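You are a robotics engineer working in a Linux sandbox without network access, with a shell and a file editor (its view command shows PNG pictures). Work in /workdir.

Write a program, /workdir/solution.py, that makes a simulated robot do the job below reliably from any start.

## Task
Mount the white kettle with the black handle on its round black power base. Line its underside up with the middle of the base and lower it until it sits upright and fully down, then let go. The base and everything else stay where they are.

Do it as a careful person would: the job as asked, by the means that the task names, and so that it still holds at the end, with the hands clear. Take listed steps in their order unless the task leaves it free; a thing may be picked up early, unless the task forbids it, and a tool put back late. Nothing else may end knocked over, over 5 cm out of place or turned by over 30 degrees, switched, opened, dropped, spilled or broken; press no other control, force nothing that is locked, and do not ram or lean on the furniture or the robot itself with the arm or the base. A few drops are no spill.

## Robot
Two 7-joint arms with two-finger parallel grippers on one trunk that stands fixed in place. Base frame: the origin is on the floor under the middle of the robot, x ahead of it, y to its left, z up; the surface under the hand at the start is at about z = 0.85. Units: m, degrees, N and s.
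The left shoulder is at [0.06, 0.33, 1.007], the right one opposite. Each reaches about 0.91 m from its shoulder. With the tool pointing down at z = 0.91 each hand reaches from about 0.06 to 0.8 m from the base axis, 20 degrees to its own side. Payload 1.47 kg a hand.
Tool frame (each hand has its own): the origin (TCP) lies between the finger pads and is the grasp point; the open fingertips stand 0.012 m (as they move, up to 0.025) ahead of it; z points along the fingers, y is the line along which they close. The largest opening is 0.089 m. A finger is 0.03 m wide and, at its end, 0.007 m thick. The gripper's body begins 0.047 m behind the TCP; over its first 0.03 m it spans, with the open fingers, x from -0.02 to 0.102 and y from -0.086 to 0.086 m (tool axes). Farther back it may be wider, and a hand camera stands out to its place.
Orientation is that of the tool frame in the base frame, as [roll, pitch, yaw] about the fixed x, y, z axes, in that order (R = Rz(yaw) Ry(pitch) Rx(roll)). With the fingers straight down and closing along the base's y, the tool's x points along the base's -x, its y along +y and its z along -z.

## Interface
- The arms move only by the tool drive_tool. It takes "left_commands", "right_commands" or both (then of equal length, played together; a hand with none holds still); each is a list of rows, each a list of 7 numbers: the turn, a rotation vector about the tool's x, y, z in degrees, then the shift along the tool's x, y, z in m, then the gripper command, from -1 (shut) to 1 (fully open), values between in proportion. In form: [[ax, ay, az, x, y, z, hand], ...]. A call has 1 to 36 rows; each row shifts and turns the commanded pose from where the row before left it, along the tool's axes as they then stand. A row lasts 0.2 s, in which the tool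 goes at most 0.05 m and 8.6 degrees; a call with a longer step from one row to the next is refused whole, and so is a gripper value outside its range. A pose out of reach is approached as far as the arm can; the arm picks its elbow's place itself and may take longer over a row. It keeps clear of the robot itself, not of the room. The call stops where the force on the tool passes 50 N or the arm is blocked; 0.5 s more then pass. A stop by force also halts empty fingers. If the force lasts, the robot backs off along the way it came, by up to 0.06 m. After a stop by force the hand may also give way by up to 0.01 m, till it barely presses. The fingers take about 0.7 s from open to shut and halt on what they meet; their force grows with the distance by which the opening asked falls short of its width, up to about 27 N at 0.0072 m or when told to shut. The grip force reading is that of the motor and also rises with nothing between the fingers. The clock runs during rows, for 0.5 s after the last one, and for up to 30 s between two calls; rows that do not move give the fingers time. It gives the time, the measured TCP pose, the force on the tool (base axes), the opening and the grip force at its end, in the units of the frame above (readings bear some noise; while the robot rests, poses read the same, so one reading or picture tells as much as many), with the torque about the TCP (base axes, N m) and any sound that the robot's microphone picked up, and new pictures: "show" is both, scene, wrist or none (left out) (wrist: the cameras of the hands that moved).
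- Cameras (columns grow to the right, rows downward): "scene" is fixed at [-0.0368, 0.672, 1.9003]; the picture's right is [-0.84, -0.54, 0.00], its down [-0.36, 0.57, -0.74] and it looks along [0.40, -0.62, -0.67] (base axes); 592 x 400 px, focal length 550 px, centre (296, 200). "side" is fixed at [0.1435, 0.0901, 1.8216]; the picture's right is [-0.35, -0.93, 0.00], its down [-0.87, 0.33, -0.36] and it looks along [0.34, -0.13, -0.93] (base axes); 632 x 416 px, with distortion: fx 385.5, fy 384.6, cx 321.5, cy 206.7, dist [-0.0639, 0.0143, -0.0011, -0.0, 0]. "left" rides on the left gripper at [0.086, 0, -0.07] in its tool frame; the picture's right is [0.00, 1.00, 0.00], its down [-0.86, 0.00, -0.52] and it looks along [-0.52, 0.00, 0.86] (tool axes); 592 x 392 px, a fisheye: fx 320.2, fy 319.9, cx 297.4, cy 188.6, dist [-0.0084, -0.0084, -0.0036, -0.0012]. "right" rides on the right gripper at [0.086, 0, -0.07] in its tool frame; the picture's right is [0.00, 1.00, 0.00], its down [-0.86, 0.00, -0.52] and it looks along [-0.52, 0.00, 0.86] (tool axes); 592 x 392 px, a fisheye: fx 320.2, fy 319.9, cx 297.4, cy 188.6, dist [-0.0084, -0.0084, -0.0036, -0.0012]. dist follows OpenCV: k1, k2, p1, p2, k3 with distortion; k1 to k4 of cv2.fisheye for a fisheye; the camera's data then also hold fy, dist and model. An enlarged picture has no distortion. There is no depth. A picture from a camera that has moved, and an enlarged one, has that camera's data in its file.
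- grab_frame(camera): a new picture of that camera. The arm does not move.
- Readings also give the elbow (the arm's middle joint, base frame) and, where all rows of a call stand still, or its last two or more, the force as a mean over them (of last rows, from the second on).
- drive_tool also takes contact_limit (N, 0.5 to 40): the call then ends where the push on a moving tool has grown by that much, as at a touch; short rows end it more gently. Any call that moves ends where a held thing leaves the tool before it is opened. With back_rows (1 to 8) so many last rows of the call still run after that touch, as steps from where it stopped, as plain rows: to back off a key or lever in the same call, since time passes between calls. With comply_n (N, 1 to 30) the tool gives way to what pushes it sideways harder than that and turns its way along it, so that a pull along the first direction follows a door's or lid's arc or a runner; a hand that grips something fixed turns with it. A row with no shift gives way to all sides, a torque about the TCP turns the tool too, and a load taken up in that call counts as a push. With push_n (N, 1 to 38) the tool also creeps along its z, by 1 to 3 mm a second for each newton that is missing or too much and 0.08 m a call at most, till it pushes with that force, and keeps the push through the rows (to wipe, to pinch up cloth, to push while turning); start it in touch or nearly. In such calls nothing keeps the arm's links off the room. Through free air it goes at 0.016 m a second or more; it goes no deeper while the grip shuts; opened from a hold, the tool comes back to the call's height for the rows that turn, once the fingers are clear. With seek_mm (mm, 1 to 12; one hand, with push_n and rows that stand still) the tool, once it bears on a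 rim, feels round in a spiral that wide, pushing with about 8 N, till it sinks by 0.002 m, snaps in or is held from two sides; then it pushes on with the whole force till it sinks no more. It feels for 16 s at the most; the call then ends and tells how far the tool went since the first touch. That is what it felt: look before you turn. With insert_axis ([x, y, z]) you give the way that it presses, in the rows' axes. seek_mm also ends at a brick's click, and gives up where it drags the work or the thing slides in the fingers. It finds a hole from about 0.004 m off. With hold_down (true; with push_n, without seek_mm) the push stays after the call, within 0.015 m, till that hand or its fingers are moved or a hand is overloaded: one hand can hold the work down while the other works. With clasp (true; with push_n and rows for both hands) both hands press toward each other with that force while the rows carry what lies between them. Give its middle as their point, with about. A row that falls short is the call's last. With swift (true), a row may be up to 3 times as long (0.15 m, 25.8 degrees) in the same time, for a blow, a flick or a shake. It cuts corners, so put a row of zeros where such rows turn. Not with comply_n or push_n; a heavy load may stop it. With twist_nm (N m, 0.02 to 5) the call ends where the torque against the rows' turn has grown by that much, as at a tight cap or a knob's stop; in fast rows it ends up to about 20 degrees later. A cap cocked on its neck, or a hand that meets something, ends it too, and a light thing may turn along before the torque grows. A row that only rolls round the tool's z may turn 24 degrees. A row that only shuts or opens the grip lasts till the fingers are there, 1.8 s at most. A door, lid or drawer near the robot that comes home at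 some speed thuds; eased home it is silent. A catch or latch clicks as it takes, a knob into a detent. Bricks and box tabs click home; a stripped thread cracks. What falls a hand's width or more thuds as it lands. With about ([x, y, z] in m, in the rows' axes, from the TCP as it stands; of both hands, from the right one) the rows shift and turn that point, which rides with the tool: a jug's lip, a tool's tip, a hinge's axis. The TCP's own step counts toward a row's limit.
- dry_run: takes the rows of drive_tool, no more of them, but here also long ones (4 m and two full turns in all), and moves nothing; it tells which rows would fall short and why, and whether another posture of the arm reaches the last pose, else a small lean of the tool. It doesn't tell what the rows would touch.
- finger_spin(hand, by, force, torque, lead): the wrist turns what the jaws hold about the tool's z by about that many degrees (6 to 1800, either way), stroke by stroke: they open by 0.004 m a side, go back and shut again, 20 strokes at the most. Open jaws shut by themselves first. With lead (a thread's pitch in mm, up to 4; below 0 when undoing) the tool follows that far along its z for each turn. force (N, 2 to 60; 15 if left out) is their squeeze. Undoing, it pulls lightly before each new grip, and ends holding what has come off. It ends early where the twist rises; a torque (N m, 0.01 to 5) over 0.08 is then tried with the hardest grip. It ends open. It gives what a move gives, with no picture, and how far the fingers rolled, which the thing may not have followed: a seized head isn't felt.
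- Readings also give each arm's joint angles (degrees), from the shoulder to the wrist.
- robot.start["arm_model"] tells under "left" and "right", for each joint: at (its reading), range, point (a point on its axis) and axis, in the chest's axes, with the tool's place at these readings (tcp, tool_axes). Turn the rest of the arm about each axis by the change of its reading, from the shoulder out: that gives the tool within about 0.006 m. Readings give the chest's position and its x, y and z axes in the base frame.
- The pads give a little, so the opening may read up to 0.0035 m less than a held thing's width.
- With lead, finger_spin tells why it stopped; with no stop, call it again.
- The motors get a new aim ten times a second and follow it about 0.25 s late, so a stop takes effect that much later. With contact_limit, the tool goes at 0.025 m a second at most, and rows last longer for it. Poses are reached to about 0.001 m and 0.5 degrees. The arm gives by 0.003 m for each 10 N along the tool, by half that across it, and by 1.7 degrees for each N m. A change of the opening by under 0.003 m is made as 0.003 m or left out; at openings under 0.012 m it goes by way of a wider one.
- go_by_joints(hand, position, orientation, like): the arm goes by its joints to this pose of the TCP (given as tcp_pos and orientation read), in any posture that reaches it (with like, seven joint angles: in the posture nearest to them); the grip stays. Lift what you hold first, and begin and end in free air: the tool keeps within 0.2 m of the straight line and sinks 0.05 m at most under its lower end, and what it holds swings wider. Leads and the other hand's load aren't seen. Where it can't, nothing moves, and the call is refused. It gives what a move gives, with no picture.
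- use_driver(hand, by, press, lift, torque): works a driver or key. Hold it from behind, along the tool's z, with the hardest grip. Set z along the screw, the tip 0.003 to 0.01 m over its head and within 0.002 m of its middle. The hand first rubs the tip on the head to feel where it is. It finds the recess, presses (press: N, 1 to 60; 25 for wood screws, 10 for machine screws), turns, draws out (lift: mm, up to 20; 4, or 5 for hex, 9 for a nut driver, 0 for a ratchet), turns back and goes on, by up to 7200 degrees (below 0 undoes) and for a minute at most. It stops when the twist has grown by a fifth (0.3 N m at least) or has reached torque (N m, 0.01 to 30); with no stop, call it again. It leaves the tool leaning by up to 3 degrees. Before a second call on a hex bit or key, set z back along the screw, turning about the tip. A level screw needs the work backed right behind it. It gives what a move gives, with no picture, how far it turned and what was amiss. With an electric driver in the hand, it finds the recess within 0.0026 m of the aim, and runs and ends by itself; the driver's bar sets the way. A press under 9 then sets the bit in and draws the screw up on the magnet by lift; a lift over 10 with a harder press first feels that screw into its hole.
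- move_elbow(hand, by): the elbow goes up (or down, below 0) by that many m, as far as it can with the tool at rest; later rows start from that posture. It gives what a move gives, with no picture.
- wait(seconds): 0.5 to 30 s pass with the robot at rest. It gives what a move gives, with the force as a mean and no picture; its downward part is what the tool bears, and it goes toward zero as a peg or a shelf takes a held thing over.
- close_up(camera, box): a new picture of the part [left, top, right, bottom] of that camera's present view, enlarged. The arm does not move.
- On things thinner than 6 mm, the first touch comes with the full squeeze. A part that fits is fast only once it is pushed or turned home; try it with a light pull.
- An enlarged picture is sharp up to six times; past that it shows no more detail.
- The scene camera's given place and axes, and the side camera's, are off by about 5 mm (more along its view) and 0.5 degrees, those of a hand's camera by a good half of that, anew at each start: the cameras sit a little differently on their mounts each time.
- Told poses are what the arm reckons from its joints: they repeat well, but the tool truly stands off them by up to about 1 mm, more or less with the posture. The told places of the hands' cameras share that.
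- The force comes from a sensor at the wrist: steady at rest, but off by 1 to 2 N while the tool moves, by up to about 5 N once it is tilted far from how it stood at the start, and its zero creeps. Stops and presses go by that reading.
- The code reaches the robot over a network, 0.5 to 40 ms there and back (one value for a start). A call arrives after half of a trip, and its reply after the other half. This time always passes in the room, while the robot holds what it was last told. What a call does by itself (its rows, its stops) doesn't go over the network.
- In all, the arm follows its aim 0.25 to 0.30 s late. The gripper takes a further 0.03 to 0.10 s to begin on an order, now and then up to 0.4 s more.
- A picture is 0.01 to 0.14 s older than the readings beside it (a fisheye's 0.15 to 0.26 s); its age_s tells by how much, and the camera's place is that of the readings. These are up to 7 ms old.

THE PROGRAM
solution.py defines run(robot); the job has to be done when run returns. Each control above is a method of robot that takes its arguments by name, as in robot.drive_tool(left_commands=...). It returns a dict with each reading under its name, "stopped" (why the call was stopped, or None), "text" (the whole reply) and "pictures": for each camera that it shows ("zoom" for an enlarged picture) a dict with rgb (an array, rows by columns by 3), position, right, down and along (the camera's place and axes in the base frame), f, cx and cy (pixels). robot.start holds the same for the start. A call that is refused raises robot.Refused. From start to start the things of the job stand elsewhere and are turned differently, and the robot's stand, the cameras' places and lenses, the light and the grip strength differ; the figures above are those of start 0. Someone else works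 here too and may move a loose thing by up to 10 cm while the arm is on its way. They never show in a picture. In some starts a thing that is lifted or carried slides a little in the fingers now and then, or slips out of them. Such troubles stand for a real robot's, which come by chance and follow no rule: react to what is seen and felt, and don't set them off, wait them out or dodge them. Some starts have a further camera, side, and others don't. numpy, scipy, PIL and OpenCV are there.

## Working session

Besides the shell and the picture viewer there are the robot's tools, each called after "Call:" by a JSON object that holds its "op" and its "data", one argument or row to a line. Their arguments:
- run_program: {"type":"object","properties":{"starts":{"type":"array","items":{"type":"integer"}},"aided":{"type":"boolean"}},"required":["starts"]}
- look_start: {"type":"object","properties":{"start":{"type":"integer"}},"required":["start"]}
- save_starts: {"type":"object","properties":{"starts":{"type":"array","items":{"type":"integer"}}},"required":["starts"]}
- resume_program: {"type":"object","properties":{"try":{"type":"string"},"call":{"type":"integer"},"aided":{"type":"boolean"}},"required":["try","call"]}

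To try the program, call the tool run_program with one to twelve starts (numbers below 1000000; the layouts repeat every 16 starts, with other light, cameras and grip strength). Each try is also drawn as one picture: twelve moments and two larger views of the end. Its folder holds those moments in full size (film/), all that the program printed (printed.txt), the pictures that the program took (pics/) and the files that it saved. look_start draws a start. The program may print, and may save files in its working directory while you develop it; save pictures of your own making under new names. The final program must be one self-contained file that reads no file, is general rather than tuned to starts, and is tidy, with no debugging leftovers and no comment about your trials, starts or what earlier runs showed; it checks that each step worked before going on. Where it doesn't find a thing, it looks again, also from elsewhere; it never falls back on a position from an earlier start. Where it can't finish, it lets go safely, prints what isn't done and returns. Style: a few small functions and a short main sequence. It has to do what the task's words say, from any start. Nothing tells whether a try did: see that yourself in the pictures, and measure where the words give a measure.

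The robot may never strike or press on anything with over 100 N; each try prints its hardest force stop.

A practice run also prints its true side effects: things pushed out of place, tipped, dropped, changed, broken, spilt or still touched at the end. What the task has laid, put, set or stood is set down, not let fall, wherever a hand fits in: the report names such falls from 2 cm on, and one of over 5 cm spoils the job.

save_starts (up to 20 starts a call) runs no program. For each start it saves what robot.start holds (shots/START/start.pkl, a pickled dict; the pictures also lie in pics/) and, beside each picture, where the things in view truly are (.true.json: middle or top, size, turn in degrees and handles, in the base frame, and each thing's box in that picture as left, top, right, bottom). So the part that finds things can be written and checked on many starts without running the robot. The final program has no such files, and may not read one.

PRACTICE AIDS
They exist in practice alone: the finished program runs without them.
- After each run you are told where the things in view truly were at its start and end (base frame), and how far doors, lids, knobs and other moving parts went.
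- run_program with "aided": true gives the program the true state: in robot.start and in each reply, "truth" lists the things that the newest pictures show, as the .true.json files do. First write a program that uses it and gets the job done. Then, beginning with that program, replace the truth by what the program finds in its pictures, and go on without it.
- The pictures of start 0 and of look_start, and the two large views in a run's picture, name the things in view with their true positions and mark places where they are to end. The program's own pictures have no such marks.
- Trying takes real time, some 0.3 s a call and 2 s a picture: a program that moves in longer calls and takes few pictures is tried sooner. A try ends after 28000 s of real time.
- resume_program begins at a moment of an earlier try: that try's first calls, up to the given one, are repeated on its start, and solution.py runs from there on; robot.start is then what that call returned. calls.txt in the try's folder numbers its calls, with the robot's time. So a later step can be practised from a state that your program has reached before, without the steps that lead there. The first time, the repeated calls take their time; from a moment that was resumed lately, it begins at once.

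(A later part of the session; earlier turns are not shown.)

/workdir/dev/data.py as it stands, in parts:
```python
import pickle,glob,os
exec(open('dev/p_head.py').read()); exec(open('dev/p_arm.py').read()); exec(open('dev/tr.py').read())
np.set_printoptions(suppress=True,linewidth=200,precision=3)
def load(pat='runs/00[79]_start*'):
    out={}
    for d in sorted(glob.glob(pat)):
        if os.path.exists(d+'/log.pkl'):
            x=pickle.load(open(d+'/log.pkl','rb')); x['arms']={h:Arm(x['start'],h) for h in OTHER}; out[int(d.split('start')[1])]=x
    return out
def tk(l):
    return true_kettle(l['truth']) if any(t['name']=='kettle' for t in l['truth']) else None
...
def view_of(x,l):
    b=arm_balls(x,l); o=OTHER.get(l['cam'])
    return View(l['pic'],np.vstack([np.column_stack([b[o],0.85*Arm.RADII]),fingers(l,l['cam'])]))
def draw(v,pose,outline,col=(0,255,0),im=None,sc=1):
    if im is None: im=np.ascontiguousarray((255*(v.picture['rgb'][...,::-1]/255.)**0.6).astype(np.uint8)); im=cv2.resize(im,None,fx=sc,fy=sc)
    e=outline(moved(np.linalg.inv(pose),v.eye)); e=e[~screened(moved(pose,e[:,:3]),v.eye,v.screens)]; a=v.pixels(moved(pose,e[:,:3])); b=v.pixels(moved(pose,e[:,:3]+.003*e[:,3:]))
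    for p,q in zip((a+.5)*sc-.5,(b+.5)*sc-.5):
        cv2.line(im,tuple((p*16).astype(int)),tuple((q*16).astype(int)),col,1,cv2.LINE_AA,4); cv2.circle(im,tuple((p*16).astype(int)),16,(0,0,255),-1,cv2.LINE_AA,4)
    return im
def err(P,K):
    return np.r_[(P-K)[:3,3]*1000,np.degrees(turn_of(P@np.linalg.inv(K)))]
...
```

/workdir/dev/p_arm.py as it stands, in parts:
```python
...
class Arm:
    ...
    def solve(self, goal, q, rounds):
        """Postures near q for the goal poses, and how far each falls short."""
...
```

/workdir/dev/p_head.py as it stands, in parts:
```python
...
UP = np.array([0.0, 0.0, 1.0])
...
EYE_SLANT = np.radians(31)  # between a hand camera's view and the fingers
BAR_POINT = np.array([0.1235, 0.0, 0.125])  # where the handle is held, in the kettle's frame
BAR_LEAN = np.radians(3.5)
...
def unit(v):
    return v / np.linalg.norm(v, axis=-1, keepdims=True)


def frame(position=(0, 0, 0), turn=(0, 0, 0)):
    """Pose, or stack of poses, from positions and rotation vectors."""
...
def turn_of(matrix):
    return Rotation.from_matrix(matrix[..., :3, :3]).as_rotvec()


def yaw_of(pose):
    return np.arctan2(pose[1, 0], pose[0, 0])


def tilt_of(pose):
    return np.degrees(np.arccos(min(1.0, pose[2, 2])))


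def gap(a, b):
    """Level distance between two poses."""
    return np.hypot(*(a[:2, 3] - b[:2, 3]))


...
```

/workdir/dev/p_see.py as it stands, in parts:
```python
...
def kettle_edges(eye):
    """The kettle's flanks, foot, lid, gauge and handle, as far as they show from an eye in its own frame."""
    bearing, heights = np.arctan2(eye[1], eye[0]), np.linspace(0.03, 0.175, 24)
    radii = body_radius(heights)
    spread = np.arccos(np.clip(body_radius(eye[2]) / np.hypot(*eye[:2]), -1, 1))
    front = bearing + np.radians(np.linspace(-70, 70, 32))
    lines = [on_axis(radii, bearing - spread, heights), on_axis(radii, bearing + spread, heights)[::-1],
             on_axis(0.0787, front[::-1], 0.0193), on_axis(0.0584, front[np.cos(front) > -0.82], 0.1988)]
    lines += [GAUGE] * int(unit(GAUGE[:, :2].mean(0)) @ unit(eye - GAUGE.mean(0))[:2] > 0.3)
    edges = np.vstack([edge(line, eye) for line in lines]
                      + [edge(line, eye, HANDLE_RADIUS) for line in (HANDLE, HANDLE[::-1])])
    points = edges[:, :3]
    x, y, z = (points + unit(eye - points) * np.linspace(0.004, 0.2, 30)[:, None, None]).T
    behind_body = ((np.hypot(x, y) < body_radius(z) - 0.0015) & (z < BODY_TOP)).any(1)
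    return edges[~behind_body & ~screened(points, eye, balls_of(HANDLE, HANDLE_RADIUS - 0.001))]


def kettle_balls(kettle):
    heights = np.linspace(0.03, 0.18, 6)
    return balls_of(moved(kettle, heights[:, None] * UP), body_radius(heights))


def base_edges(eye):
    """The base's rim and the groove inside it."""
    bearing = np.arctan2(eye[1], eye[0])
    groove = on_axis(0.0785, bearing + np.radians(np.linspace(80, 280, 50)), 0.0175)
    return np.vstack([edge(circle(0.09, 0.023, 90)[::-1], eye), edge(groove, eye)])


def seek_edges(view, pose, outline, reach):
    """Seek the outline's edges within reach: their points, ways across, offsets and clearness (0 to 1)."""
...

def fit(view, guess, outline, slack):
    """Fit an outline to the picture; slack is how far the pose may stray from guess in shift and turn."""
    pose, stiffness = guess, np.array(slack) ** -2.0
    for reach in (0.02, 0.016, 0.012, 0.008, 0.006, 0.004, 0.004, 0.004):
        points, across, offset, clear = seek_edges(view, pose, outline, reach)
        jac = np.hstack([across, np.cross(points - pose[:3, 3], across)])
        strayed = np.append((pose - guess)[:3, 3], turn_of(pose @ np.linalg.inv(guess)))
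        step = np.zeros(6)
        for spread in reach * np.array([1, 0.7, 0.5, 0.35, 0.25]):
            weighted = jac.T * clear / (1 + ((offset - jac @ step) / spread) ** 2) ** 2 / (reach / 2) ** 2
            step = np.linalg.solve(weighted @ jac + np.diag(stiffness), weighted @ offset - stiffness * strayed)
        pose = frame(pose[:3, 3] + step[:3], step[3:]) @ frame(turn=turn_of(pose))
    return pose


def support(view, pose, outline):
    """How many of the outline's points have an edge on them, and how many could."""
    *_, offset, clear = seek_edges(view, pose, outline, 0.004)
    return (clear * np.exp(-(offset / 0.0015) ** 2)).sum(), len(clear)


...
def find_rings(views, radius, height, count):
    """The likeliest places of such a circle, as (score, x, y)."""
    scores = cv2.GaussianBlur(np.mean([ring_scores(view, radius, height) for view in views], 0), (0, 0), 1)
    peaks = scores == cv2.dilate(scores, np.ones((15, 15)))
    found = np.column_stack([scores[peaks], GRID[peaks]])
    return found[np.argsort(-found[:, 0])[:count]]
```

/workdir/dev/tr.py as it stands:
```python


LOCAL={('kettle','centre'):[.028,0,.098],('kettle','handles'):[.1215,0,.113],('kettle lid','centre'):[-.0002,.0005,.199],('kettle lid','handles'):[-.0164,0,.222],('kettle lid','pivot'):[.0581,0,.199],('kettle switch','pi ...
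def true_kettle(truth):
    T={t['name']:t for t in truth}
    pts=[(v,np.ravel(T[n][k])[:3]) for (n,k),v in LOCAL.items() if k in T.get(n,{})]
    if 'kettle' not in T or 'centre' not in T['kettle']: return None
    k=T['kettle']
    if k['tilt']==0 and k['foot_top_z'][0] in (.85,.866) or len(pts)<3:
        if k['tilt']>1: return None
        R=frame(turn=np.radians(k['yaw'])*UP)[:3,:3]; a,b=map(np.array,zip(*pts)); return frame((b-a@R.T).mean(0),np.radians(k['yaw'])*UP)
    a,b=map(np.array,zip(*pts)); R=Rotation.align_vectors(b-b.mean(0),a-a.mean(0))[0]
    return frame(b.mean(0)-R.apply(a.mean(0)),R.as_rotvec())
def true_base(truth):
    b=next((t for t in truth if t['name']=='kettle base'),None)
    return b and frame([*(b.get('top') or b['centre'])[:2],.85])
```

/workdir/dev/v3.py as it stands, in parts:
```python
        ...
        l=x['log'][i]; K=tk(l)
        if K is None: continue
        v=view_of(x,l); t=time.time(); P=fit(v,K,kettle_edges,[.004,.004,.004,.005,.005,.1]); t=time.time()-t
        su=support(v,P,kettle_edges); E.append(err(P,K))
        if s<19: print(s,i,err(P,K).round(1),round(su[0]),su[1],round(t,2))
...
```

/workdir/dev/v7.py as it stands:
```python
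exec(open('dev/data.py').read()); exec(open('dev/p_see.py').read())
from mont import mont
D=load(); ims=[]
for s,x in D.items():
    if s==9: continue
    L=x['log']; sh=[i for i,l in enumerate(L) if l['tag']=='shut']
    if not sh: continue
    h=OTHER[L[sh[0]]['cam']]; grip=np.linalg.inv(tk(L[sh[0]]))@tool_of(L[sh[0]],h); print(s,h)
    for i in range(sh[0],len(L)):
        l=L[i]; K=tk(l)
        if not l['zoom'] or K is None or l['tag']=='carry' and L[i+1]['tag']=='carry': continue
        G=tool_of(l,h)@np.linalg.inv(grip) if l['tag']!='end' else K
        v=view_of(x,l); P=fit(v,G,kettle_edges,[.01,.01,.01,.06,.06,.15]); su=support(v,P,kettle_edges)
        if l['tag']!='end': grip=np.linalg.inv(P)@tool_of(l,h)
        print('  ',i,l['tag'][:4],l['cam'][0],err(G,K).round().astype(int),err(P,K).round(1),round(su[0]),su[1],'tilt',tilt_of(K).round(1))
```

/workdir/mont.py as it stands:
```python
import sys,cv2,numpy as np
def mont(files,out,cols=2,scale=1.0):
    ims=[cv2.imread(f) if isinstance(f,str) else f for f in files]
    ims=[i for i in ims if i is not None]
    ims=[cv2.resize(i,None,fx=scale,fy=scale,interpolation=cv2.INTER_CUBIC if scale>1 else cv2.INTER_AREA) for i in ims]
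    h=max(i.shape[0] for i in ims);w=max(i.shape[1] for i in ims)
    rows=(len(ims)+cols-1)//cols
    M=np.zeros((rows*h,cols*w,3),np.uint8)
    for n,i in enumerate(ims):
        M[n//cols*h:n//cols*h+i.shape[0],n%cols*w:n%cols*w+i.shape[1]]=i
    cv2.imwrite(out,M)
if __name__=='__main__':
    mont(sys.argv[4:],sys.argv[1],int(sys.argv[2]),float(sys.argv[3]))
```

```bash
cd /workdir; cat > dev/v11.py <<'E'
exec(open('dev/data.py').read()); exec(open('dev/p_see.py').read())
D=load(); rng=np.random.default_rng(0)
FLAT=[.02,.02,.0003,.01,.01,.3]; E1=[];E2=[]
for s,x in D.items():
    if s in (9,20,22,24,30): continue
    L=x['log']; B=true_base(list(L[4]['known'].values()))
    Bc={L[i]['cam']:fit(view_of(x,L[i]),B,base_edges,FLAT) for i in (6,8)}
    for i in (21,24,26,27):
        if i>=len(L): continue
        l=L[i]; K=tk(l); v=view_of(x,l); G=frame([*rng.normal(0,.005,2),0])@K
        P=fit(v,G,kettle_edges,[.02,.02,.0003,.02,.02,.1]); b=Bc[l['cam']]
        v.screens=np.vstack([v.screens,kettle_balls(P)]); b2=fit(v,frame([*rng.normal(0,.005,2),0])@b,base_edges,FLAT); su=support(v,b2,base_edges)
        wrong=[support(v,fit(v,frame([.05*np.cos(a),.05*np.sin(a),0])@b,base_edges,FLAT),base_edges) for a in np.arange(6)]
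        d=unit((K[:3,3]-v.eye)*[1,1,0]); R=np.array([d,np.cross(UP,d)])
        e1=R@((P-b)-(K-B))[:3,3]*1000; e2=R@((P-b2)-(K-B))[:3,3]*1000; E1.append(e1); E2.append(e2)
        print(s,i,l['cam'][0],'old',e1.round(1),'same',e2.round(1),round(su[0]),su[1],'wrong',[f'{a:.0f}/{b}' for a,b in wrong],'tilt',err(P,K)[3:5].round(1),tilt_of(b).round(1))
print(np.mean(E1,0),np.std(E1,0),np.mean(E2,0),np.std(E2,0))
E
python3 dev/v11.py
```

```text
5 21 r old [-8.   0.7] same [-7.   0.5] 27 69 wrong ['6/58', '6/20', '9/49', '10/73', '8/83', '6/74'] tilt [-0.4  0.2] 0.8
5 24 r old [-7.6  1. ] same [-6.7  0.8] 25 63 wrong ['5/56', '5/19', '10/46', '9/69', '10/79', '8/67'] tilt [-0.3  0.2] 0.8
5 26 l old [ 0.7 -3.9] same [-1.5 -3.6] 24 61 wrong ['5/48', '7/64', '8/72', '6/69', '8/64', '5/19'] tilt [-0.5 -0.2] 0.4
5 27 r old [-7.1  1.7] same [-6.2  1.5] 25 62 wrong ['6/54', '4/22', '10/46', '11/68', '10/78', '6/71'] tilt [-0.2  0.2] 0.8
16 21 l old [ 0.2 -1.3] same [ 1.2 -1.5] 22 70 wrong ['7/36', '11/69', '8/88', '7/79', '6/68', '4/46'] tilt [-0.  0.] 0.2
16 24 l old [ 1.  -0.5] same [ 1.2 -0.6] 19 59 wrong ['6/32', '10/53', '9/78', '6/68', '5/47', '1/6'] tilt [ 0.1 -0. ] 0.2
16 26 l old [ 1.  -0.3] same [ 1.2 -0.5] 23 65 wrong ['7/44', '9/59', '8/79', '7/72', '6/68', '3/29'] tilt [ 0.  -0.1] 0.2
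16 27 r old [-4.4 -3. ] same [-3.9 -4. ] 25 62 wrong ['11/50', '4/25', '8/61', '13/73', '8/73', '11/66'] tilt [-0.2 -0.2] 0.6
17 21 r old [0.7 1.7] same [-2.2 10.3] 10 67 wrong ['4/57', '1/22', '8/51', '9/77', '7/81', '8/74'] tilt [ 0.1 -0.2] 0.1
17 24 r old [1.9 1.7] same [-31.8  -6.9] 4 30 wrong ['4/41', '1/10', '7/48', '8/63', '10/78', '6/63'] tilt [ 0.3 -0.2] 0.1
17 26 l old [-3.5  3. ] same [-4.   2.7] 22 61 wrong ['3/37', '6/59', '8/72', '10/73', '8/64', '3/28'] tilt [-0.1 -0.1] 0.2
17 27 r old [1.6 1.5] same [-27.4   7. ] 5 33 wrong ['6/41', '3/25', '8/48', '9/64', '7/79', '7/67'] tilt [ 0.  -0.2] 0.1
18 21 r old [ 1.1 -0.2] same [-2.5  5.4] 13 67 wrong ['5/55', '4/13', '10/48', '10/77', '9/84', '7/71'] tilt [-0.1 -0.3] 0.4
18 24 r old [1.3 0.7] same [-10.  -12.2] 13 49 wrong ['5/54', '3/8', '8/39', '11/72', '12/76', '8/69'] tilt [-0.1  0. ] 0.4
18 26 l old [-0.   3.9] same [-2.   3.8] 24 61 wrong ['6/41', '7/63', '9/80', '7/72', '10/63', '3/26'] tilt [-0.4 -0.6] 0.1
18 27 r old [1.3 0.5] same [1.1 9.1] 11 64 wrong ['5/55', '4/22', '9/50', '11/70', '11/75', '8/68'] tilt [-0.  -0.1] 0.4
19 21 r old [-2.1  1.1] same [-1.   0.8] 19 67 wrong ['5/49', '2/12', '6/60', '9/76', '11/83', '13/74'] tilt [ 0.2 -0.2] 1.1
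19 24 r old [-1.   0.4] same [-11.4  -8.8] 13 62 wrong ['6/43', '3/11', '7/61', '12/67', '11/78', '11/72'] tilt [-0.  -0.2] 1.1
19 26 l old [-7.7  3.1] same [-41.8  -0.1] 4 27 wrong ['4/49', '11/75', '8/71', '6/69', '7/58', '4/37'] tilt [ 0.3 -0.3] 1.3
19 27 r old [-0.5  0.7] same [-3.3 -8.2] 14 63 wrong ['5/47', '2/18', '7/61', '12/69', '10/77', '12/74'] tilt [ 0.7 -0.2] 1.1
25 21 r old [-3.8 -8.3] same [-3.4 -9.6] 22 70 wrong ['6/50', '7/36', '6/65', '9/70', '9/87', '6/76'] tilt [-0.5 -0. ] 0.8
25 24 r old [-1.9 -7.9] same [-2.3 -9.1] 19 64 wrong ['4/36', '12/33', '9/65', '11/69', '11/68', '9/72'] tilt [-0.3  0.3] 0.8
25 26 l old [-2.8  3.2] same [-1.   0.8] 15 62 wrong ['4/32', '8/56', '10/64', '6/71', '6/59', '6/52'] tilt [-0.  -0.6] 0.2
25 27 r old [-3.3  2.5] same [-5.1 -0.6] 21 65 wrong ['5/52', '4/21', '9/60', '10/65', '9/71', '10/74'] tilt [-0.3  0.9] 0.8
26 21 l old [-3.8 -2.9] same [-2.3 -2.4] 18 68 wrong ['5/51', '8/66', '7/81', '5/75', '5/65', '5/33'] tilt [0.2 0.7] 1.6
26 24 l old [-2.4 -2.4] same [-3.9  9.8] 14 64 wrong ['7/38', '6/59', '7/67', '7/73', '6/62', '4/13'] tilt [-0.   0.5] 1.6
26 26 l old [-2.7 -1.9] same [-2.1 -1.2] 22 63 wrong ['8/47', '8/65', '7/68', '7/68', '6/58', '5/21'] tilt [0.3 0.2] 1.6
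26 27 r old [-9.6 -1.7] same [-11.5 -14.2] 11 47 wrong ['5/48', '5/19', '9/60', '8/72', '9/81', '8/68'] tilt [-0.4  0.7] 1.0
27 21 r old [-1.3 -0.2] same [0.6 9.3] 16 69 wrong ['5/46', '11/52', '7/61', '11/78', '12/78', '10/73'] tilt [-0.   0.5] 0.6
27 24 r old [-1.3 -0.6] same [-10.9 -12. ] 14 63 wrong ['5/42', '4/17', '9/55', '11/75', '10/76', '10/73'] tilt [-0.3  0.6] 0.6Traceback (most recent call last):
  File "/workdir/dev/v11.py", line 10, in <module>
    l=L[i]; K=tk(l); v=view_of(x,l); G=frame([*rng.normal(0,.005,2),0])@K
                                       ~~~~~~~~~~~~~~~~~~~~~~~~~~~~~~~~^~
ValueError: matmul: Input operand 1 does not have enough dimensions (has 0, gufunc core with signature (n?,k),(k,m?)->(n?,m?) requires 1)
```

```bash
cd /workdir; cat > dev/v12.py <<'E'
exec(open('dev/data.py').read()); exec(open('dev/p_see.py').read())
D=load(); EK=[];EB=[]
for s,x in D.items():
    L=x['log']; B=true_base(list(L[4]['known'].values())); yb=np.radians(L[4]['known']['kettle base']['yaw']); ek=[];eb=[]
    for i in (7,9,10,12,26,27):
        if i>=len(L) or s==9 and i>20: continue
        K=tk(L[i])
        if K is None or tilt_of(K)>.1: continue
        P=fit(view_of(x,L[i]),K,kettle_edges,[.01,.01,.01,.005,.005,.05]); ek.append((P-K)[:3,3]@K[:3,:3]*1000)
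    for i in (2,3,6,8):
        b=fit(view_of(x,L[i]),B,base_edges,[.01,.01,.004,.02,.02,.05]); eb.append(np.r_[(b-B)[:3,3]*1000,np.degrees(b[:2,2])])
    eb=np.mean(eb,0); EK+=ek; EB.append(eb[:3]@frame(turn=yb*UP)[:3,:3])
    print(s,np.mean(ek,0).round(1),eb.round(1),EB[-1].round(1),round(np.degrees(yb)), 'end', [ (np.round((tk(l)-true_base(l['truth']))[:3,3]*1000),round(np.degrees(yaw_of(tk(l))))) for l in L[26:27] if s not in(9,30)])
print(np.mean(EK,0),np.mean(EB,0))
E
python3 dev/v12.py
```

```text
5 [-4.1  1.2 -0.9] [-1.3  4.1  1.6 -0.1 -0.3] [-4.1 -1.3  1.6] -90 end [(array([ 0.,  0., 16.]), 29)]
9 [-4.8 -4.2  0.5] [ 2.3 -2.7  2.1 -0.4  0. ] [-2.4  2.6  2.1] 179 end []
16 [-4.8 -1.8 -0.3] [ 0.8 -2.5  2.  -0.2 -0. ] [-0.2  2.6  2. ] -166 end [(array([-0., -0., 16.]), 109)]
17 [-1.1  0.5 -1.1] [-2.8  1.  -0.2  0.1  0. ] [-1.  -2.8 -0.2] -90 end [(array([ 0.,  1., 16.]), -92)]
18 [-1.4  2.8 -3.5] [ 1.   0.1  1.1 -0.2 -0.1] [-0.1  1.   1.1] -90 end [(array([-1.,  0., 16.]), -117)]
19 [-2.7 -1.6 -1.9] [-3.8 -0.8  1.9 -1.7  0.1] [ 2.9 -2.6  1.9] -126 end [(array([ 1., -1., 16.]), -112)]Traceback (most recent call last):
  File "/workdir/dev/v12.py", line 13, in <module>
    print(s,np.mean(ek,0).round(1),eb.round(1),EB[-1].round(1),round(np.degrees(yb)), 'end', [ (np.round((tk(l)-true_base(l['truth']))[:3,3]*1000),round(np.degrees(yaw_of(tk(l))))) for l in L[26:27] if s not in(9,30)])
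                                                                                                          ~~~~~^~~~~~~~~~~~~~~~~~~~~~
TypeError: unsupported operand type(s) for -: 'NoneType' and 'float'
```

```bash
cd /workdir; sed -i "s/, 'end', \[.*$/)/" dev/v12.py; python3 dev/v12.py | tail -n 9; python3 - <<'E'
exec(open('/workdir/dev/data.py').read())
D=load('runs/009_start16')
for t in D[16]['log'][26]['truth']:
    if 'kettle' in t['name']: print({k:v for k,v in t.items() if k!='box'})
E
```

```text
20 [-4.2 -0.  -0.6] [-1.2  0.4  0.7 -0.3 -0.3] [-0.5  1.1  0.7] 48
22 [-2.7  0.5 -2.8] [-3.3 -1.7 -0.1  0.2 -0.1] [-2.5 -2.7 -0.1] -19
24 [-2.5 -1.7  0.8] [-0.1 -0.5  2.8 -0.4 -0. ] [0.5 0.1 2.8] -110
25 [-1.8  0.2 -2. ] [ 4.4 -0.6  2.6 -0.4 -0.2] [-4.4  0.5  2.6] 179
26 [-4.   3.3  3.2] [ 0.2  3.4  5.2 -1.4  0.6] [-1.8 -2.9  5.2] -151
27 [-2.7  1.3  0.5] [ 1.2  2.5  2.1 -0.3 -0.1] [-1.9 -2.1  2.1] -164
28 [-0.6  1.1 -4.9] [-4.9 -3.9 -1.1  0.2 -0. ] [ 6.1  1.3 -1.1] -154
30 [-2.5  0.1  1.9] [-3.  -0.1  1.  -0.3  0.2] [ 2.8 -1.   1. ] -158
[-2.839  0.22  -0.751] [-0.468 -0.437  1.545]
{'name': 'kettle', 'centre': [0.799, 0.075, 0.964], 'size': [0.219, 0.156, 0.196], 'yaw': 109.0, 'tilt': 0, 'foot_top_z': [0.866, 1.062], 'handles': [[0.768, 0.164, 0.979]]}
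{'name': 'kettle base', 'top': [0.808, 0.049, 0.867], 'size': [0.02, 0.02], 'yaw': -166.0}
```

```bash
cd /workdir; python3 - <<'E'
s=open('dev/tr.py').read()
s=s.replace("pts=[(v,","pts=[(np.add(v,[.0031,0,0]),")
open('dev/tr.py','w').write(s)
s=open('dev/v11.py').read()
s=s.replace("K=tk(l); v=","K=tk(l)\n        if K is None: continue\n        v=").replace(",'wrong',[f'{a:.0f}/{b}' for a,b in wrong]","")
open('dev/v11.py','w').write(s)
E
sed -i 's/^BAR_POINT = np.array(\[0.1235, 0.0, 0.125\])/BAR_POINT = np.array([0.125, 0.0, 0.105])/' dev/p_head.py; python3 dev/v11.py
```

```text
5 21 r old [-5.2 -0.6] same [-4.1 -0.8] 27 69 tilt [-0.4  0.2] 0.8
5 24 r old [-4.8 -0.4] same [-4.  -0.5] 25 63 tilt [-0.3  0.2] 0.8
5 26 l old [ 1.4 -0.9] same [-0.7 -0.6] 24 61 tilt [-0.5 -0.1] 0.4
5 27 r old [-4.3  0.4] same [-3.5  0.2] 25 62 tilt [-0.2  0.2] 0.8
16 21 l old [-2.5  0.1] same [-1.5 -0.1] 23 70 tilt [-0.  0.] 0.2
16 24 l old [-1.6  0.8] same [-1.4  0.6] 20 60 tilt [ 0.1 -0. ] 0.2
16 26 l old [-1.8  1.1] same [-1.6  1. ] 23 65 tilt [ 0.  -0.1] 0.2
16 27 r old [-2.8 -0.4] same [-2.3 -1.3] 25 62 tilt [-0.1 -0.2] 0.6
17 21 r old [-1.6 -0.1] same [-4.5  8.6] 10 67 tilt [ 0.1 -0.2] 0.1
17 24 r old [-0.5 -0.2] same [-34.2  -8.8] 4 30 tilt [ 0.3 -0.2] 0.1
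17 26 l old [-1.2  0.9] same [-1.7  0.6] 22 61 tilt [-0.2 -0.1] 0.2
17 27 r old [-0.9 -0.2] same [-30.6   5.9] 3 30 tilt [ 0.  -0.2] 0.1
18 21 r old [-1.9 -0.8] same [-5.4  4.8] 13 67 tilt [-0.1 -0.3] 0.4
18 24 r old [-1.7  0.1] same [-13.  -12.8] 14 50 tilt [-0.1  0. ] 0.4
18 26 l old [1.2 1. ] same [-0.8  0.9] 24 61 tilt [-0.4 -0.6] 0.1
18 27 r old [-1.8 -0.1] same [-2.   8.6] 11 65 tilt [-0.  -0.1] 0.4
19 21 r old [-4.9 -0.3] same [-3.9 -0.6] 19 67 tilt [ 0.1 -0.2] 1.1
19 24 r old [-3.8 -0.8] same [-14.2 -10. ] 13 62 tilt [ 0.  -0.2] 1.1
19 26 l old [-6.4  0.2] same [-40.5  -2.7] 4 27 tilt [ 0.3 -0.3] 1.3
19 27 r old [-3.3 -0.5] same [-6.2 -9.5] 14 63 tilt [ 0.7 -0.2] 1.1
25 21 r old [ -5.9 -10.1] same [ -5.5 -11.2] 22 71 tilt [-0.5 -0.1] 0.8
25 24 r old [-4.6 -9.4] same [ -5.  -10.6] 19 64 tilt [-0.3  0.3] 0.8
25 26 l old [-1.1  0.6] same [ 0.7 -1.8] 15 62 tilt [-0.  -0.6] 0.2
25 27 r old [-5.8  0.6] same [-7.6 -2.5] 21 65 tilt [-0.4  0.9] 0.8
26 21 l old [-6.5 -1.5] same [-5. -1.] 18 67 tilt [0.1 0.7] 1.6
26 24 l old [-5.  -1.1] same [-6.6 11. ] 14 64 tilt [-0.1  0.5] 1.6
26 26 l old [-5.5 -0.6] same [-4.8  0.2] 22 63 tilt [0.3 0.2] 1.6
26 27 r old [-8.1  1.1] same [-4.7 -0.6] 24 61 tilt [-0.4  0.7] 1.0
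27 21 r old [-4.3 -0.7] same [-2.3  9. ] 16 69 tilt [-0.   0.5] 0.6
27 24 r old [-4.4 -1. ] same [-14.  -12.4] 14 63 tilt [-0.3  0.6] 0.6
28 21 r old [ 0.1 -0. ] same [-0.1 -0.3] 25 71 tilt [ 0.3 -0.7] 0.1
28 24 r old [ 0.5 -1.2] same [ 0.2 -1. ] 24 67 tilt [ 0.1 -0.8] 0.1
[-3.098 -0.749] [2.388 2.42 ] [-7.219 -1.178] [9.761 6.152]
```

```bash
cd /workdir; sed -i 's/np.linspace(80, 280, 50)), 0.0175)/np.linspace(80, 280, 50)), 0.019)/; s/circle(0.09, 0.023, 90)/circle(0.09, 0.0245, 90)/' dev/p_see.py; cat > dev/v8.py <<'E'
exec(open('dev/data.py').read()); exec(open('dev/p_see.py').read())
from mont import mont
import sys
D=load(); ims=[]
for a in sys.argv[1:]:
    s,i=map(int,a.split('/')); x=D[s]; l=x['log'][i]; K=tk(l); v=view_of(x,l)
    P=fit(v,K,kettle_edges,[.02,.02,.0003,.02,.02,.1]); print(a,err(P,K).round(1),support(v,P,kettle_edges))
    for dx in (-.01,0,.01):
      for dy in (-.01,0,.01):
        Q=fit(v,frame([dx,dy,0])@K,kettle_edges,[.02,.02,.0003,.02,.02,.1]); print('   ',err(Q,K).round(1),support(v,Q,kettle_edges))
    im=draw(v,P,kettle_edges,sc=1.5); ims.append(im[::-1,::-1].copy())
mont(ims,'v/a.png',2,1)
E
PYTHONPATH=$PYTHONPATH:. python3 dev/v8.py 25/21 25/24
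```

```text
25/21 [13.5 -2.7  0.  -0.5 -0.  -4.5] (np.float64(29.65325627110412), 91)
    [13.4 -2.8  0.  -0.5  0.  -4.6] (np.float64(29.941260168646753), 91)
    [13.4 -3.   0.  -0.5 -0.  -4.5] (np.float64(29.737320343239674), 91)
    [13.9 -2.2  0.  -0.4 -0.  -4.6] (np.float64(29.56872471685199), 91)
    [13.6 -2.7  0.  -0.5 -0.  -4.6] (np.float64(30.028293026334435), 91)
    [13.5 -2.7  0.  -0.5 -0.  -4.5] (np.float64(29.65325627110412), 91)
    [14.  -2.1  0.  -0.4 -0.1 -4.5] (np.float64(29.891973242108676), 91)
    [13.7 -2.5  0.  -0.5 -0.  -4.5] (np.float64(30.177569827141696), 91)
    [14.2 -2.   0.  -0.4 -0.1 -4.5] (np.float64(30.24308719138465), 91)
    [14.1 -2.1  0.  -0.4 -0.1 -4.6] (np.float64(29.421363854436063), 91)
25/24 [14.4 -1.   0.  -0.3  0.3 -4.5] (np.float64(29.679721170738542), 86)
    [5.3 5.3 0.  0.4 0.7 0.8] (np.float64(39.797945390724536), 106)
    [13.8 -1.8  0.  -0.4  0.3 -4.5] (np.float64(29.739419928101174), 86)
    [5.4 5.7 0.  0.4 0.7 1. ] (np.float64(39.953738638285834), 106)
    [13.7 -1.9  0.  -0.4  0.3 -4.6] (np.float64(29.8207104533868), 86)
    [14.4 -1.   0.  -0.3  0.3 -4.5] (np.float64(29.679721170738542), 86)
    [15.  -0.1  0.  -0.1  0.2 -4.5] (np.float64(29.72128339166538), 87)
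    [14.8 -0.6  0.  -0.2  0.2 -4.5] (np.float64(30.023880733843466), 86)
    [14.7 -0.6  0.  -0.2  0.2 -4.5] (np.float64(29.187926427498166), 86)
    [15.  -0.2 -0.  -0.1  0.2 -4.4] (np.float64(29.175119213585198), 86)
```

View /workdir/v/a.png

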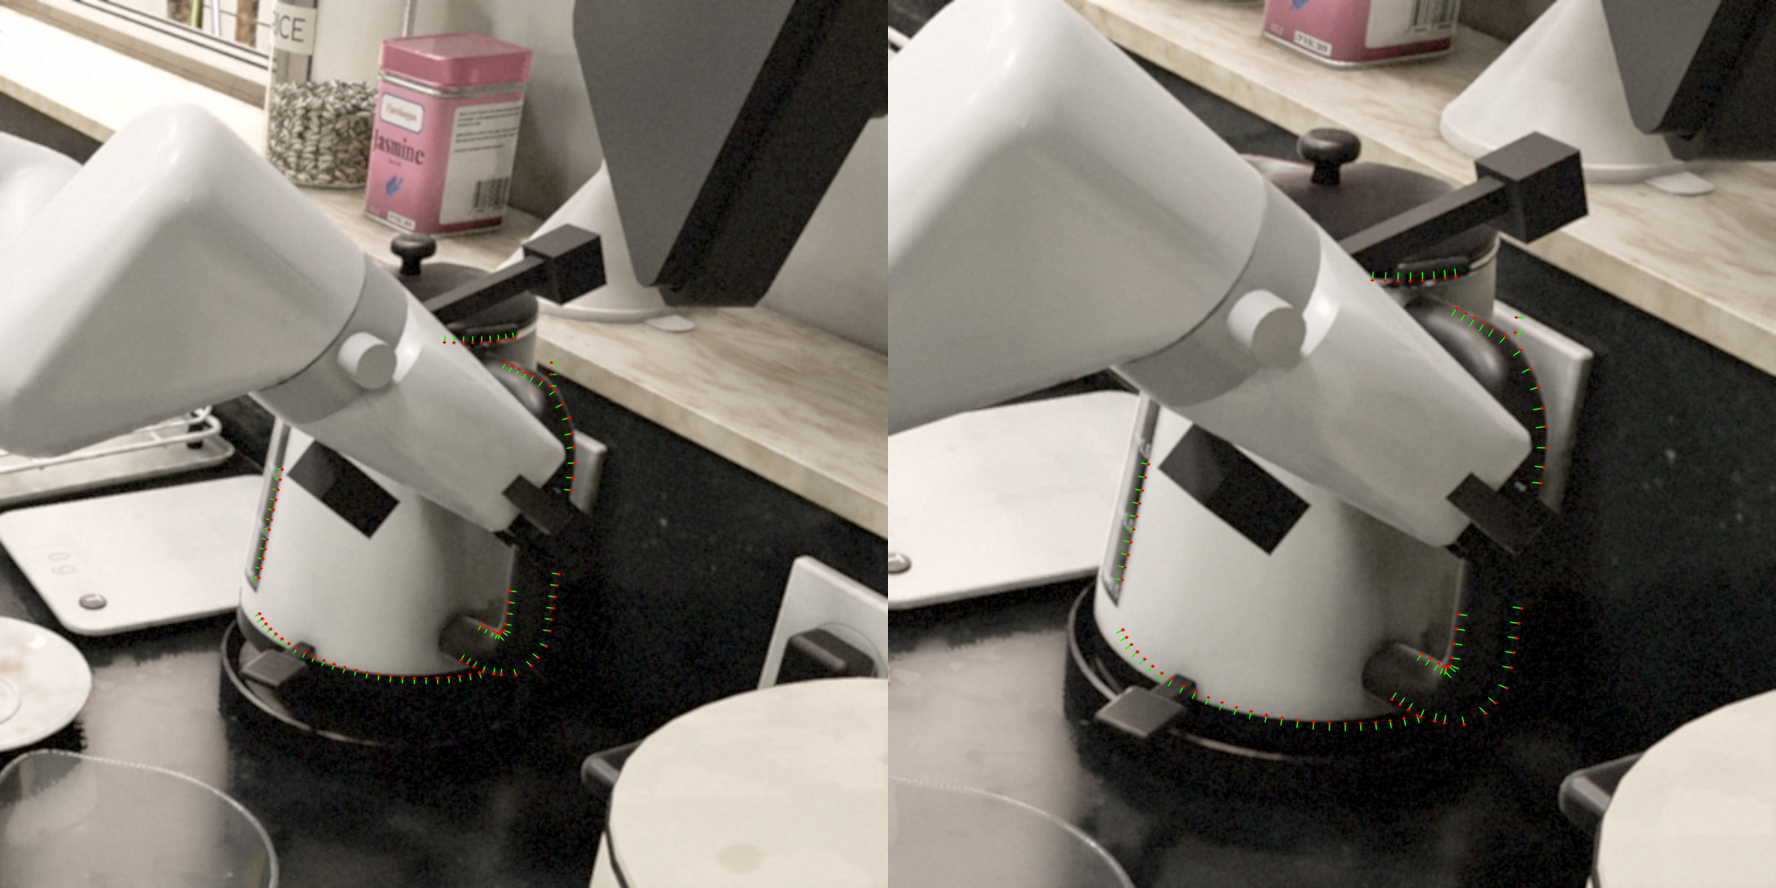

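```bash
cd /workdir; python3 - <<'E'
s=open('dev/p_see.py').read()
a=s.index('def fit('); b=s.index('def support')
s=s[:a]+'''def deviation(pose, guess):
    return np.append((pose - guess)[:3, 3], turn_of(pose @ np.linalg.inv(guess)))


def nudged(pose, step):
    return frame(pose[:3, 3] + step[:3], step[3:]) @ frame(turn=turn_of(pose))


def refine(view, pose, guess, outline, slack):
    """Pull the outline from pose onto the picture's edges, against springs toward guess."""
    for reach in (0.012, 0.009, 0.006, 0.004, 0.004, 0.004):
        points, across, offset, clear = seek_edges(view, pose, outline, reach)
        jac = np.hstack([across, np.cross(points - pose[:3, 3], across)])
        springs, step = np.diag(slack ** -2), np.zeros(6)
        for spread in reach * np.array([1, 0.7, 0.5, 0.35, 0.25]):
            weighted = jac.T * clear / (1 + ((offset - jac @ step) / spread) ** 2) ** 2 / (reach / 2) ** 2
            step = np.linalg.solve(weighted @ jac + springs, weighted @ offset - springs @ deviation(pose, guess))
        pose = nudged(pose, step)
    return pose


def fit(view, guess, outline, slack, tries=16):
    """The pose near guess that suits the picture best; slack is the likely error of guess in shift and turn."""
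    slack = np.array(slack)
    steps = np.vstack([np.zeros(6), np.random.default_rng(0).normal(0, slack, (tries - 1, 6))])
    poses = [refine(view, nudged(guess, step), guess, outline, slack) for step in steps]
    return max(poses, key=lambda pose: support(view, pose, outline)[0] - 0.3 * np.sum((deviation(pose, guess) / slack) ** 2))


'''+s[b:]
s=s.replace("[:2] > 0.3)","[:2] > 0.15)").replace("np.linspace(-70, 70, 32)","np.linspace(-80, 80, 36)")
open('dev/p_see.py','w').write(s)
s=open('dev/v11.py').read()
s=s.replace("FLAT=[.02,.02,.0003,.01,.01,.3]","FLAT=[.01,.01,.0003,.015,.015,.3]").replace("[.02,.02,.0003,.02,.02,.1]","[.008,.008,.0003,.02,.02,.08]")
a=s.index("        v.screens=np"); b=s.index("        d=unit")
s=s[:a]+"        su=support(v,P,kettle_edges); b2=b\n"+s[b:]
s=s.replace("'same',e2.round(1),","")
open('dev/v11.py','w').write(s)
E
time python3 dev/v11.py;  PYTHONPATH=$PYTHONPATH:. python3 dev/v7.py | cut -c1-110 | grep -v -e end -e shut
```

```text
5 21 r old [-3.1 -0.7] 92 141 tilt [-0.4  0.2] 0.9
5 24 r old [-2.8 -0.5] 98 142 tilt [-0.3  0.2] 0.9
5 26 l old [ 3.2 -0.8] 99 182 tilt [-0.4 -0.1] 0.6
5 27 r old [-2.   0.3] 99 142 tilt [-0.2  0.1] 0.9
16 21 l old [-0.1 -0.1] 53 95 tilt [-0.1 -0. ] 0.1
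16 24 l old [0.5 0.4] 52 92 tilt [0. 0.] 0.1
16 26 l old [0.1 0.9] 95 161 tilt [ 0. -0.] 0.1
16 27 r old [-1.1 -0.5] 106 174 tilt [-0.2 -0.1] 0.5
17 21 r old [ 0.4 -0.6] 38 106 tilt [ 0.1 -0.3] 0.3
17 24 r old [ 2.  -0.3] 40 104 tilt [ 0.5 -0.3] 0.3
17 26 l old [0.6 0.9] 108 184 tilt [-0.2 -0.1] 0.1
17 27 r old [ 1.2 -0.6] 78 189 tilt [ 0.  -0.2] 0.3
18 21 r old [-0.1 -0.9] 82 136 tilt [-0.1 -0.3] 0.3
18 24 r old [-0.2  0. ] 80 133 tilt [-0.1  0.1] 0.3
18 26 l old [2.9 0.9] 137 207 tilt [-0.4 -0.5] 0.1
18 27 r old [-0.1 -0.1] 101 181 tilt [-0.1 -0. ] 0.3
19 21 r old [-2.4 -0.1] 46 96 tilt [ 0.3 -0.3] 1.2
19 24 r old [-1.1 -0.6] 49 100 tilt [ 0.2 -0.3] 1.2
19 26 l old [-4.   0.5] 121 204 tilt [ 0.3 -0.2] 2.0
19 27 r old [-0.6 -0.4] 86 180 tilt [ 0.8 -0.3] 1.2
25 21 r old [-2.8  1.1] 39 114 tilt [0.5 0.6] 0.8
25 24 r old [-2.6  1.2] 42 108 tilt [0.4 0.7] 0.8
25 26 l old [0.9 0.4] 103 200 tilt [-0.1 -0.6] 0.2
25 27 r old [-2.8  0.4] 83 202 tilt [-0.2  0.8] 0.8
26 21 l old [-4.8 -1.1] 47 98 tilt [0.4 0.7] 1.8
26 24 l old [-2.9 -1. ] 49 93 tilt [-0.1  0.5] 1.8
26 26 l old [-3.8 -0.4] 89 171 tilt [0.4 0.2] 1.8
26 27 r old [-5.8  0.6] 89 175 tilt [-0.5  0.8] 1.6
27 21 r old [-2.  -0.7] 89 145 tilt [-0.   0.5] 0.6
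27 24 r old [-2.6 -1. ] 93 140 tilt [-0.3  0.7] 0.6
28 21 r old [ 2.1 -0. ] 57 109 tilt [ 0.2 -0.6] 0.3
28 24 r old [ 3.  -1.5] 59 105 tilt [ 0.1 -0.9] 0.3
[-0.96  -0.137] [2.292 0.694] [-0.96  -0.137] [2.292 0.694]
5 left
   18 lift r [-3  4  2  0  0  0] [-0.1  4.1 -0.6  0.1 -0.6 -0.1] 99 195 tilt 0.6
   21 carr r [-3  3  4  0  0  0] [-2.4  3.5  2.7  0.2 -0.2  0.1] 93 141 tilt 0.7
   24 seat r [-1  3  2  0 -1  0] [-2.2  4.   2.9  0.3 -0.3  0.2] 101 142 tilt 0.0
16 right
   18 lift l [ 0 -3  1 -1  0  0] [-0.9 -2.1  0.1 -0.2  0.2 -0.2] 52 92 tilt 0.5
   21 carr l [ 1 -2  1  0  0 -1] [-0.6 -3.3 -0.9  0.1  0.2 -0.7] 54 95 tilt 0.1
   24 seat l [ 1 -3 -1  0  0  0] [  0.8  -4.6  -1.4  -0.1   0.1 -14. ] 55 119 tilt 0.0
17 left
   18 lift r [-3 -3 -1  0  0  0] [-3.1 -5.3 -2.7 -1.   0.3  7.9] 60 143 tilt 0.8
   21 carr r [-2 -2  1  0  0  8] [-4.3  2.  -2.4  1.  -0.6  1.2] 40 106 tilt 1.9
   24 seat r [-5 -1 -5  0  0  1] [-3.   4.7 -4.5  1.2 -0.2  1. ] 45 100 tilt 0.0
18 left
   18 lift r [-2  0  1  0  0  0] [-0.9 -0.8 -0.8 -0.4 -0.4  0.2] 70 132 tilt 0.6
   21 carr r [-3  2  5  0  0  1] [-1.3 -0.2  0.5 -0.1 -0.3  0.1] 82 136 tilt 1.2
   24 seat r [ 0 -2  0 -1 -1  0] [-1.2  1.2 -0.5 -0.2  0.1  0.1] 79 133 tilt 0.0
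19 left
   18 lift r [-4 -1 -1  0  0  0] [-4.  -2.7 -2.2 -0.4  0.2  0.2] 65 120 tilt 0.8
   21 carr r [-8 -1  6  0  1  2] [-8.6 -1.8 -1.2  0.5 -0.2  0.6] 48 98 tilt 0.5
   24 seat r [-7 -2 -1  0 -1  1] [-5.5  1.4 -3.8  1.   0.1  0.4] 48 98 tilt 0.4
20 left
   18 lift r [ 3  1 16  2 -1  0] [-0.7 -9.2  7.2  1.9 -0.1  1. ] 51 93 tilt 2.5
   21 carr r [ 33  12   0   5 -14   8] [ 5.4  3.  -4.1  2.1 -2.5  0.8] 65 147 tilt 14.9
   24 seat r [14  4 -7  3 -4  4] [-1.  -2.3 -1.4  0.3 -0.2 -0.1] 95 139 tilt 16.5
22 right
   18 lift l [  2 -18  20  -6  -3  -2] [-1.9  1.5  5.7 -1.8 -0.1 -0.6] 57 124 tilt 8.0
   21 carr l [116 -47 -34 -16 -41  12] [112.6 -44.5 -39.  -15.9 -41.6  15.2] 23 88 tilt 49.5
   24 seat l [111  12 -78 -12 -71 -19] [116.1  18.9 -82.8 -17.7 -71.2 -21.2] 15 111 tilt 75.9
24 left
   18 lift r [ -3 -10  13  -3   0  -2] [-1.8 -7.4  1.8 -0.2 -0.4 -0.1] 94 196 tilt 2.6
   21 carr r [  0  -7   7  -8  -5 -11] [-3.2 -4.6  4.3 -1.5  0.9 -9.8] 69 109 tilt 11.9
   24 seat r [ -4  -5   5  -2   1 -10] [-2.8 -4.1  4.5 -1.   0.6 -8.5] 73 110 tilt 11.0
25 left
   18 lift r [ 3  2  6  0  0 -1] [ 3.7  2.1  5.4  0.3 -0.2 -1.8] 66 137 tilt 0.4
   21 carr r [-1 -1  6  0  0 -2] [ 1.9 -0.8  6.2  1.4 -0.4 -0.2] 40 112 tilt 0.9
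   24 seat r [ 2 -1  6  1  0  0] [ 1.2 -0.2  5.8  1.1  0.2  0.1] 43 107 tilt 0.0
26 right
   18 lift l [ 0 -2  2  0  0  0] [ 0.4 -0.5  1.1  0.1  0.  -0.1] 35 76 tilt 0.4
   21 carr l [ 0 -1  8  0  0 -1] [-1.8  0.6  3.9  0.2  0.1  0. ] 50 99 tilt 1.0
   24 seat l [-1  1  3  0  0  0] [ 0.6 -1.3  2.4 -0.   0.1  0.1] 50 95 tilt 0.0
27 left
   18 lift r [-1  4 13  2  0  1] [-2.2  0.6  5.2  0.7  1.5 -0.2] 58 112 tilt 1.7
   21 carr r [-7  7  6  3  1  2] [-0.5  2.6  2.8  0.6  0.   0.6] 89 144 tilt 0.9
   24 seat r [0 0 2 0 0 0] [-0.1  2.4  2.   0.1  0.3  0.3] 95 140 tilt 1.0
28 left
   18 lift r [-2 -2 -3  0  0  0] [-1.9 -3.2 -4.7 -0.3  0.   0. ] 84 136 tilt 0.8
   21 carr r [-6  0 -4  1  1  1] [-3.3 -4.2 -3.4 -0.1 -0.   0.5] 58 108 tilt 1.4
   24 seat r [-3 -6 -5 -1  0  0] [-1.8 -4.9 -3.6 -0.4 -0.3  0.1] 61 107 tilt 1.1
30 left
   18 lift r [-5 -1  2  0  0  0] [-4.  -1.4  0.4 -0.3  0.3 -0.2] 86 199 tilt 0.6
   21 carr r [28 -6  1 -1 -6  6] [-6.4  0.1 -1.3  2.2 -0.6 14.8] 74 146 tilt 7.4
   24 seat r [15 -2 -3  2 -8 16] [-4.8  1.6 -2.5  5.6 -0.9 20.7] 95 149 tilt 14.8
real	0m15.353s
user	0m15.184s
sys	0m0.258s
```

```bash
cd /workdir; python3 - <<'E'
s=open('dev/p_see.py').read()
a=s.index('def fit('); b=s.index('CELL = ')
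s=s[:a]+'''def support(view, pose, outline, blur=0.0015):
    """By how many points the outline is better borne out by the picture than a chance one."""
    *_, offset, clear = seek_edges(view, pose, outline, 0.0025 + blur)
    return (clear * np.exp(-(offset / blur) ** 2) - 0.2).sum()


def fit(view, guess, outline, slack):
    """The pose near guess that suits the picture best; slack is the likely error of guess in shift and turn."""
    slack = np.array(slack)
    steps = np.vstack([np.zeros(6), np.random.default_rng(0).normal(0, slack, (15, 6))])
    poses = [refine(view, nudged(guess, step), guess, outline, slack) for step in steps]
    scores = [support(view, pose, outline) - 0.5 * np.sum((deviation(pose, guess) / slack) ** 2) for pose in poses]
    return poses[np.argmax(scores)], max(scores)


def fit_any_yaw(views, guess, slack):
    """Fit the kettle to several pictures without knowing where its handle points."""
    poses = [fit(view, guess, kettle_edges, slack)[0] for view in views]
    poses = [pose @ frame(turn=-yaw_of(pose) * UP) for pose in poses]
    turns = frame(turn=np.radians(np.arange(0, 360, 3))[:, None] * UP)
    turn = max(turns, key=lambda t: sum(support(view, pose @ t, kettle_edges, 0.003) for view, pose in zip(views, poses)))
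    return [fit(view, pose @ turn, kettle_edges, slack) for view, pose in zip(views, poses)]


'''+s[b:]
open('dev/p_see.py','w').write(s)
E
cat > dev/v13.py <<'E'
exec(open('dev/data.py').read()); exec(open('dev/p_see.py').read())
import time
D=load(); ST=[.01,.01,.004,.015,.015,.06]; FLAT=[.012,.012,.0003,.015,.015,.3]
for s,x in D.items():
    L=x['log']; raw=[view_of(x,L[i]) for i in (0,1,4,5)]; K=tk(L[4]); B=true_base(list(L[4]['known'].values())); t=time.time()
    f=find_rings(raw,.062,.197,3); V=[view_of(x,L[i]) for i in (7,9)]
    r=fit_any_yaw(V,frame([*f[0,1:],.85]),ST); out=' '.join(f'{err(P,K)[[0,1,2,5]].round().astype(int)} {sc:.0f}' for P,sc in r)
    r=fit_any_yaw(V,frame([*f[0,1:]+[.06,-.06],.85]),ST); out+=' wrong '+' '.join(f'{sc:.0f}' for P,sc in r)
    f=find_rings(raw,.089,.023,3); V=[view_of(x,L[i]) for i in (6,8)]
    for c in f[:3]:
        r=[fit(v,frame([*c[1:],.85]),base_edges,FLAT) for v in V]; out+=' | '+' '.join(f'{gap(P,B)*1000:.0f}:{sc:.0f}' for P,sc in r)
    print(s,out,round(time.time()-t,1))
E
python3 dev/v13.py
```

```text
5 [ 0  0 -1  0] 45 [-1  4  0  0] 74 wrong -12 -3 | 5:47 8:44 | 207:-0 207:6 | 263:1 260:3 5.5
9 [ 2 -4  2  0] 75 [ 3 -7  0 -1] 46 wrong -11 -10 | 7:44 8:37 | 255:4 256:11 | 175:-1 168:-1 5.3
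16 [ 0 -4  0  0] 56 [ 4 -4 -2  0] 56 wrong 9 -11 | 3:46 4:38 | 218:3 216:7 | 487:0 487:0 4.7
17 [ 4  1 -1  1] 32 [-3 -6 -1  0] 46 wrong -15 -7 | 1:42 8:23 | 192:-5 181:3 | 261:1 241:1 4.3
18 [ 5 -7 -4  0] 59 [-1  0 -1  0] 67 wrong -13 -15 | 3:56 2:35 | 260:1 250:3 | 252:1 245:-2 4.4
19 [ 1  2  0 92] 54 [-5 -3 -1 93] 45 wrong -15 -7 | 5:37 8:39 | 247:-2 234:3 | 483:0 483:0 5.1
20 [ 4  3 -3  0] 77 [-1 -5  1  0] 59 wrong -2 -12 | 4:45 5:32 | 287:3 283:3 | 250:-3 246:4 5.1
22 [-2 -1 -2  0] 59 [1 0 0 0] 42 wrong -12 -7 | 6:40 4:45 | 320:-0 303:4 | 258:-1 248:3 4.9
24 [2 1 2 1] 43 [-2 -8  1  0] 65 wrong -2 -3 | 3:40 1:41 | 283:1 283:8 | 258:-3 262:2 4.9
25 [ 7 -6 -3 91] 51 [ 4  2  6 93] 59 wrong -12 -10 | 5:26 11:29 | 5:25 10:28 | 256:1 256:11 5.3
26 [ 1 -3  0  0] 44 [-7 -1  4  0] 64 wrong -4 -9 | 7:44 10:34 | 243:1 254:9 | 212:-2 210:3 5.0
27 [2 1 0 0] 59 [-1  1  3  0] 72 wrong -10 -0 | 1:40 7:47 | 0:38 7:44 | 228:0 236:8 5.1
28 [ 0 -3 -5 -1] 57 [-2 -3 -5  0] 79 wrong -17 -7 | 9:49 11:46 | 238:3 234:10 | 295:-0 270:-1 5.0
30 [-2  2  4  0] 41 [-4 -1  0  0] 51 wrong -1 -13 | 3:34 9:34 | 263:-3 260:8 | 314:4 301:0 5.0
```

```bash
cd /workdir; cat > dev/v14.py <<'E'
exec(open('dev/data.py').read()); exec(open('dev/p_see.py').read())
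D=load(); ST=[.01,.01,.004,.015,.015,.06]
for s,x in D.items():
    L=x['log']; K=tk(L[4]); V=[view_of(x,L[i]) for i in (7,9)]
    poses=[fit(v,frame(K[:3,3]),kettle_edges,ST)[0] for v in V]
    poses = [pose @ frame(turn=-yaw_of(pose) * UP) for pose in poses]
    ang=np.arange(0,360,3); sc=np.array([sum(support(v,p@frame(turn=(yaw_of(K)+np.radians(a))*UP),kettle_edges,.003) for v,p in zip(V,poses)) for a in ang])
    pk=[i for i in np.argsort(-sc) if sc[i]>=max(sc[np.arange(i-4,i+5)%120])][:4]
    print(s,round(np.degrees(yaw_of(K))),[(int(ang[i]),round(sc[i]),round(sum(fit(v,p@frame(turn=(yaw_of(K)+np.radians(ang[i]))*UP),kettle_edges,ST)[1] for v,p in zip(V,poses)))) for i in pk])
E
python3 dev/v14.py
```

```text
5 7 [(0, 174, 120), (261, 126, 102), (342, 120, 103), (186, 117, 96)]
9 77 [(0, 161, 118), (93, 139, 125), (129, 138, 123), (156, 136, 116)]
16 58 [(0, 158, 111), (342, 129, 115), (87, 123, 96), (69, 122, 99)]
17 -94 [(0, 119, 78), (96, 112, 88), (321, 109, 84), (45, 105, 74)]
18 -88 [(0, 163, 125), (111, 135, 113), (312, 134, 112), (213, 132, 112)]
19 -101 [(0, 141, 92), (93, 128, 100), (312, 127, 100), (288, 125, 96)]
20 -171 [(0, 197, 136), (261, 132, 99), (117, 128, 95), (207, 128, 102)]
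22 83 [(0, 145, 100), (99, 124, 99), (273, 118, 94), (135, 118, 94)]
24 5 [(0, 165, 108), (267, 118, 87), (177, 115, 92), (198, 114, 88)]
25 77 [(0, 133, 87), (129, 130, 113), (90, 129, 110), (270, 128, 110)]
26 60 [(0, 152, 108), (345, 120, 99), (162, 113, 94), (177, 110, 92)]
27 -54 [(0, 169, 130), (189, 146, 123), (279, 140, 115), (342, 133, 114)]
28 -83 [(0, 170, 136), (105, 144, 128), (33, 137, 116), (174, 136, 117)]
30 -18 [(0, 162, 92), (213, 114, 85), (276, 112, 75), (156, 111, 86)]
```

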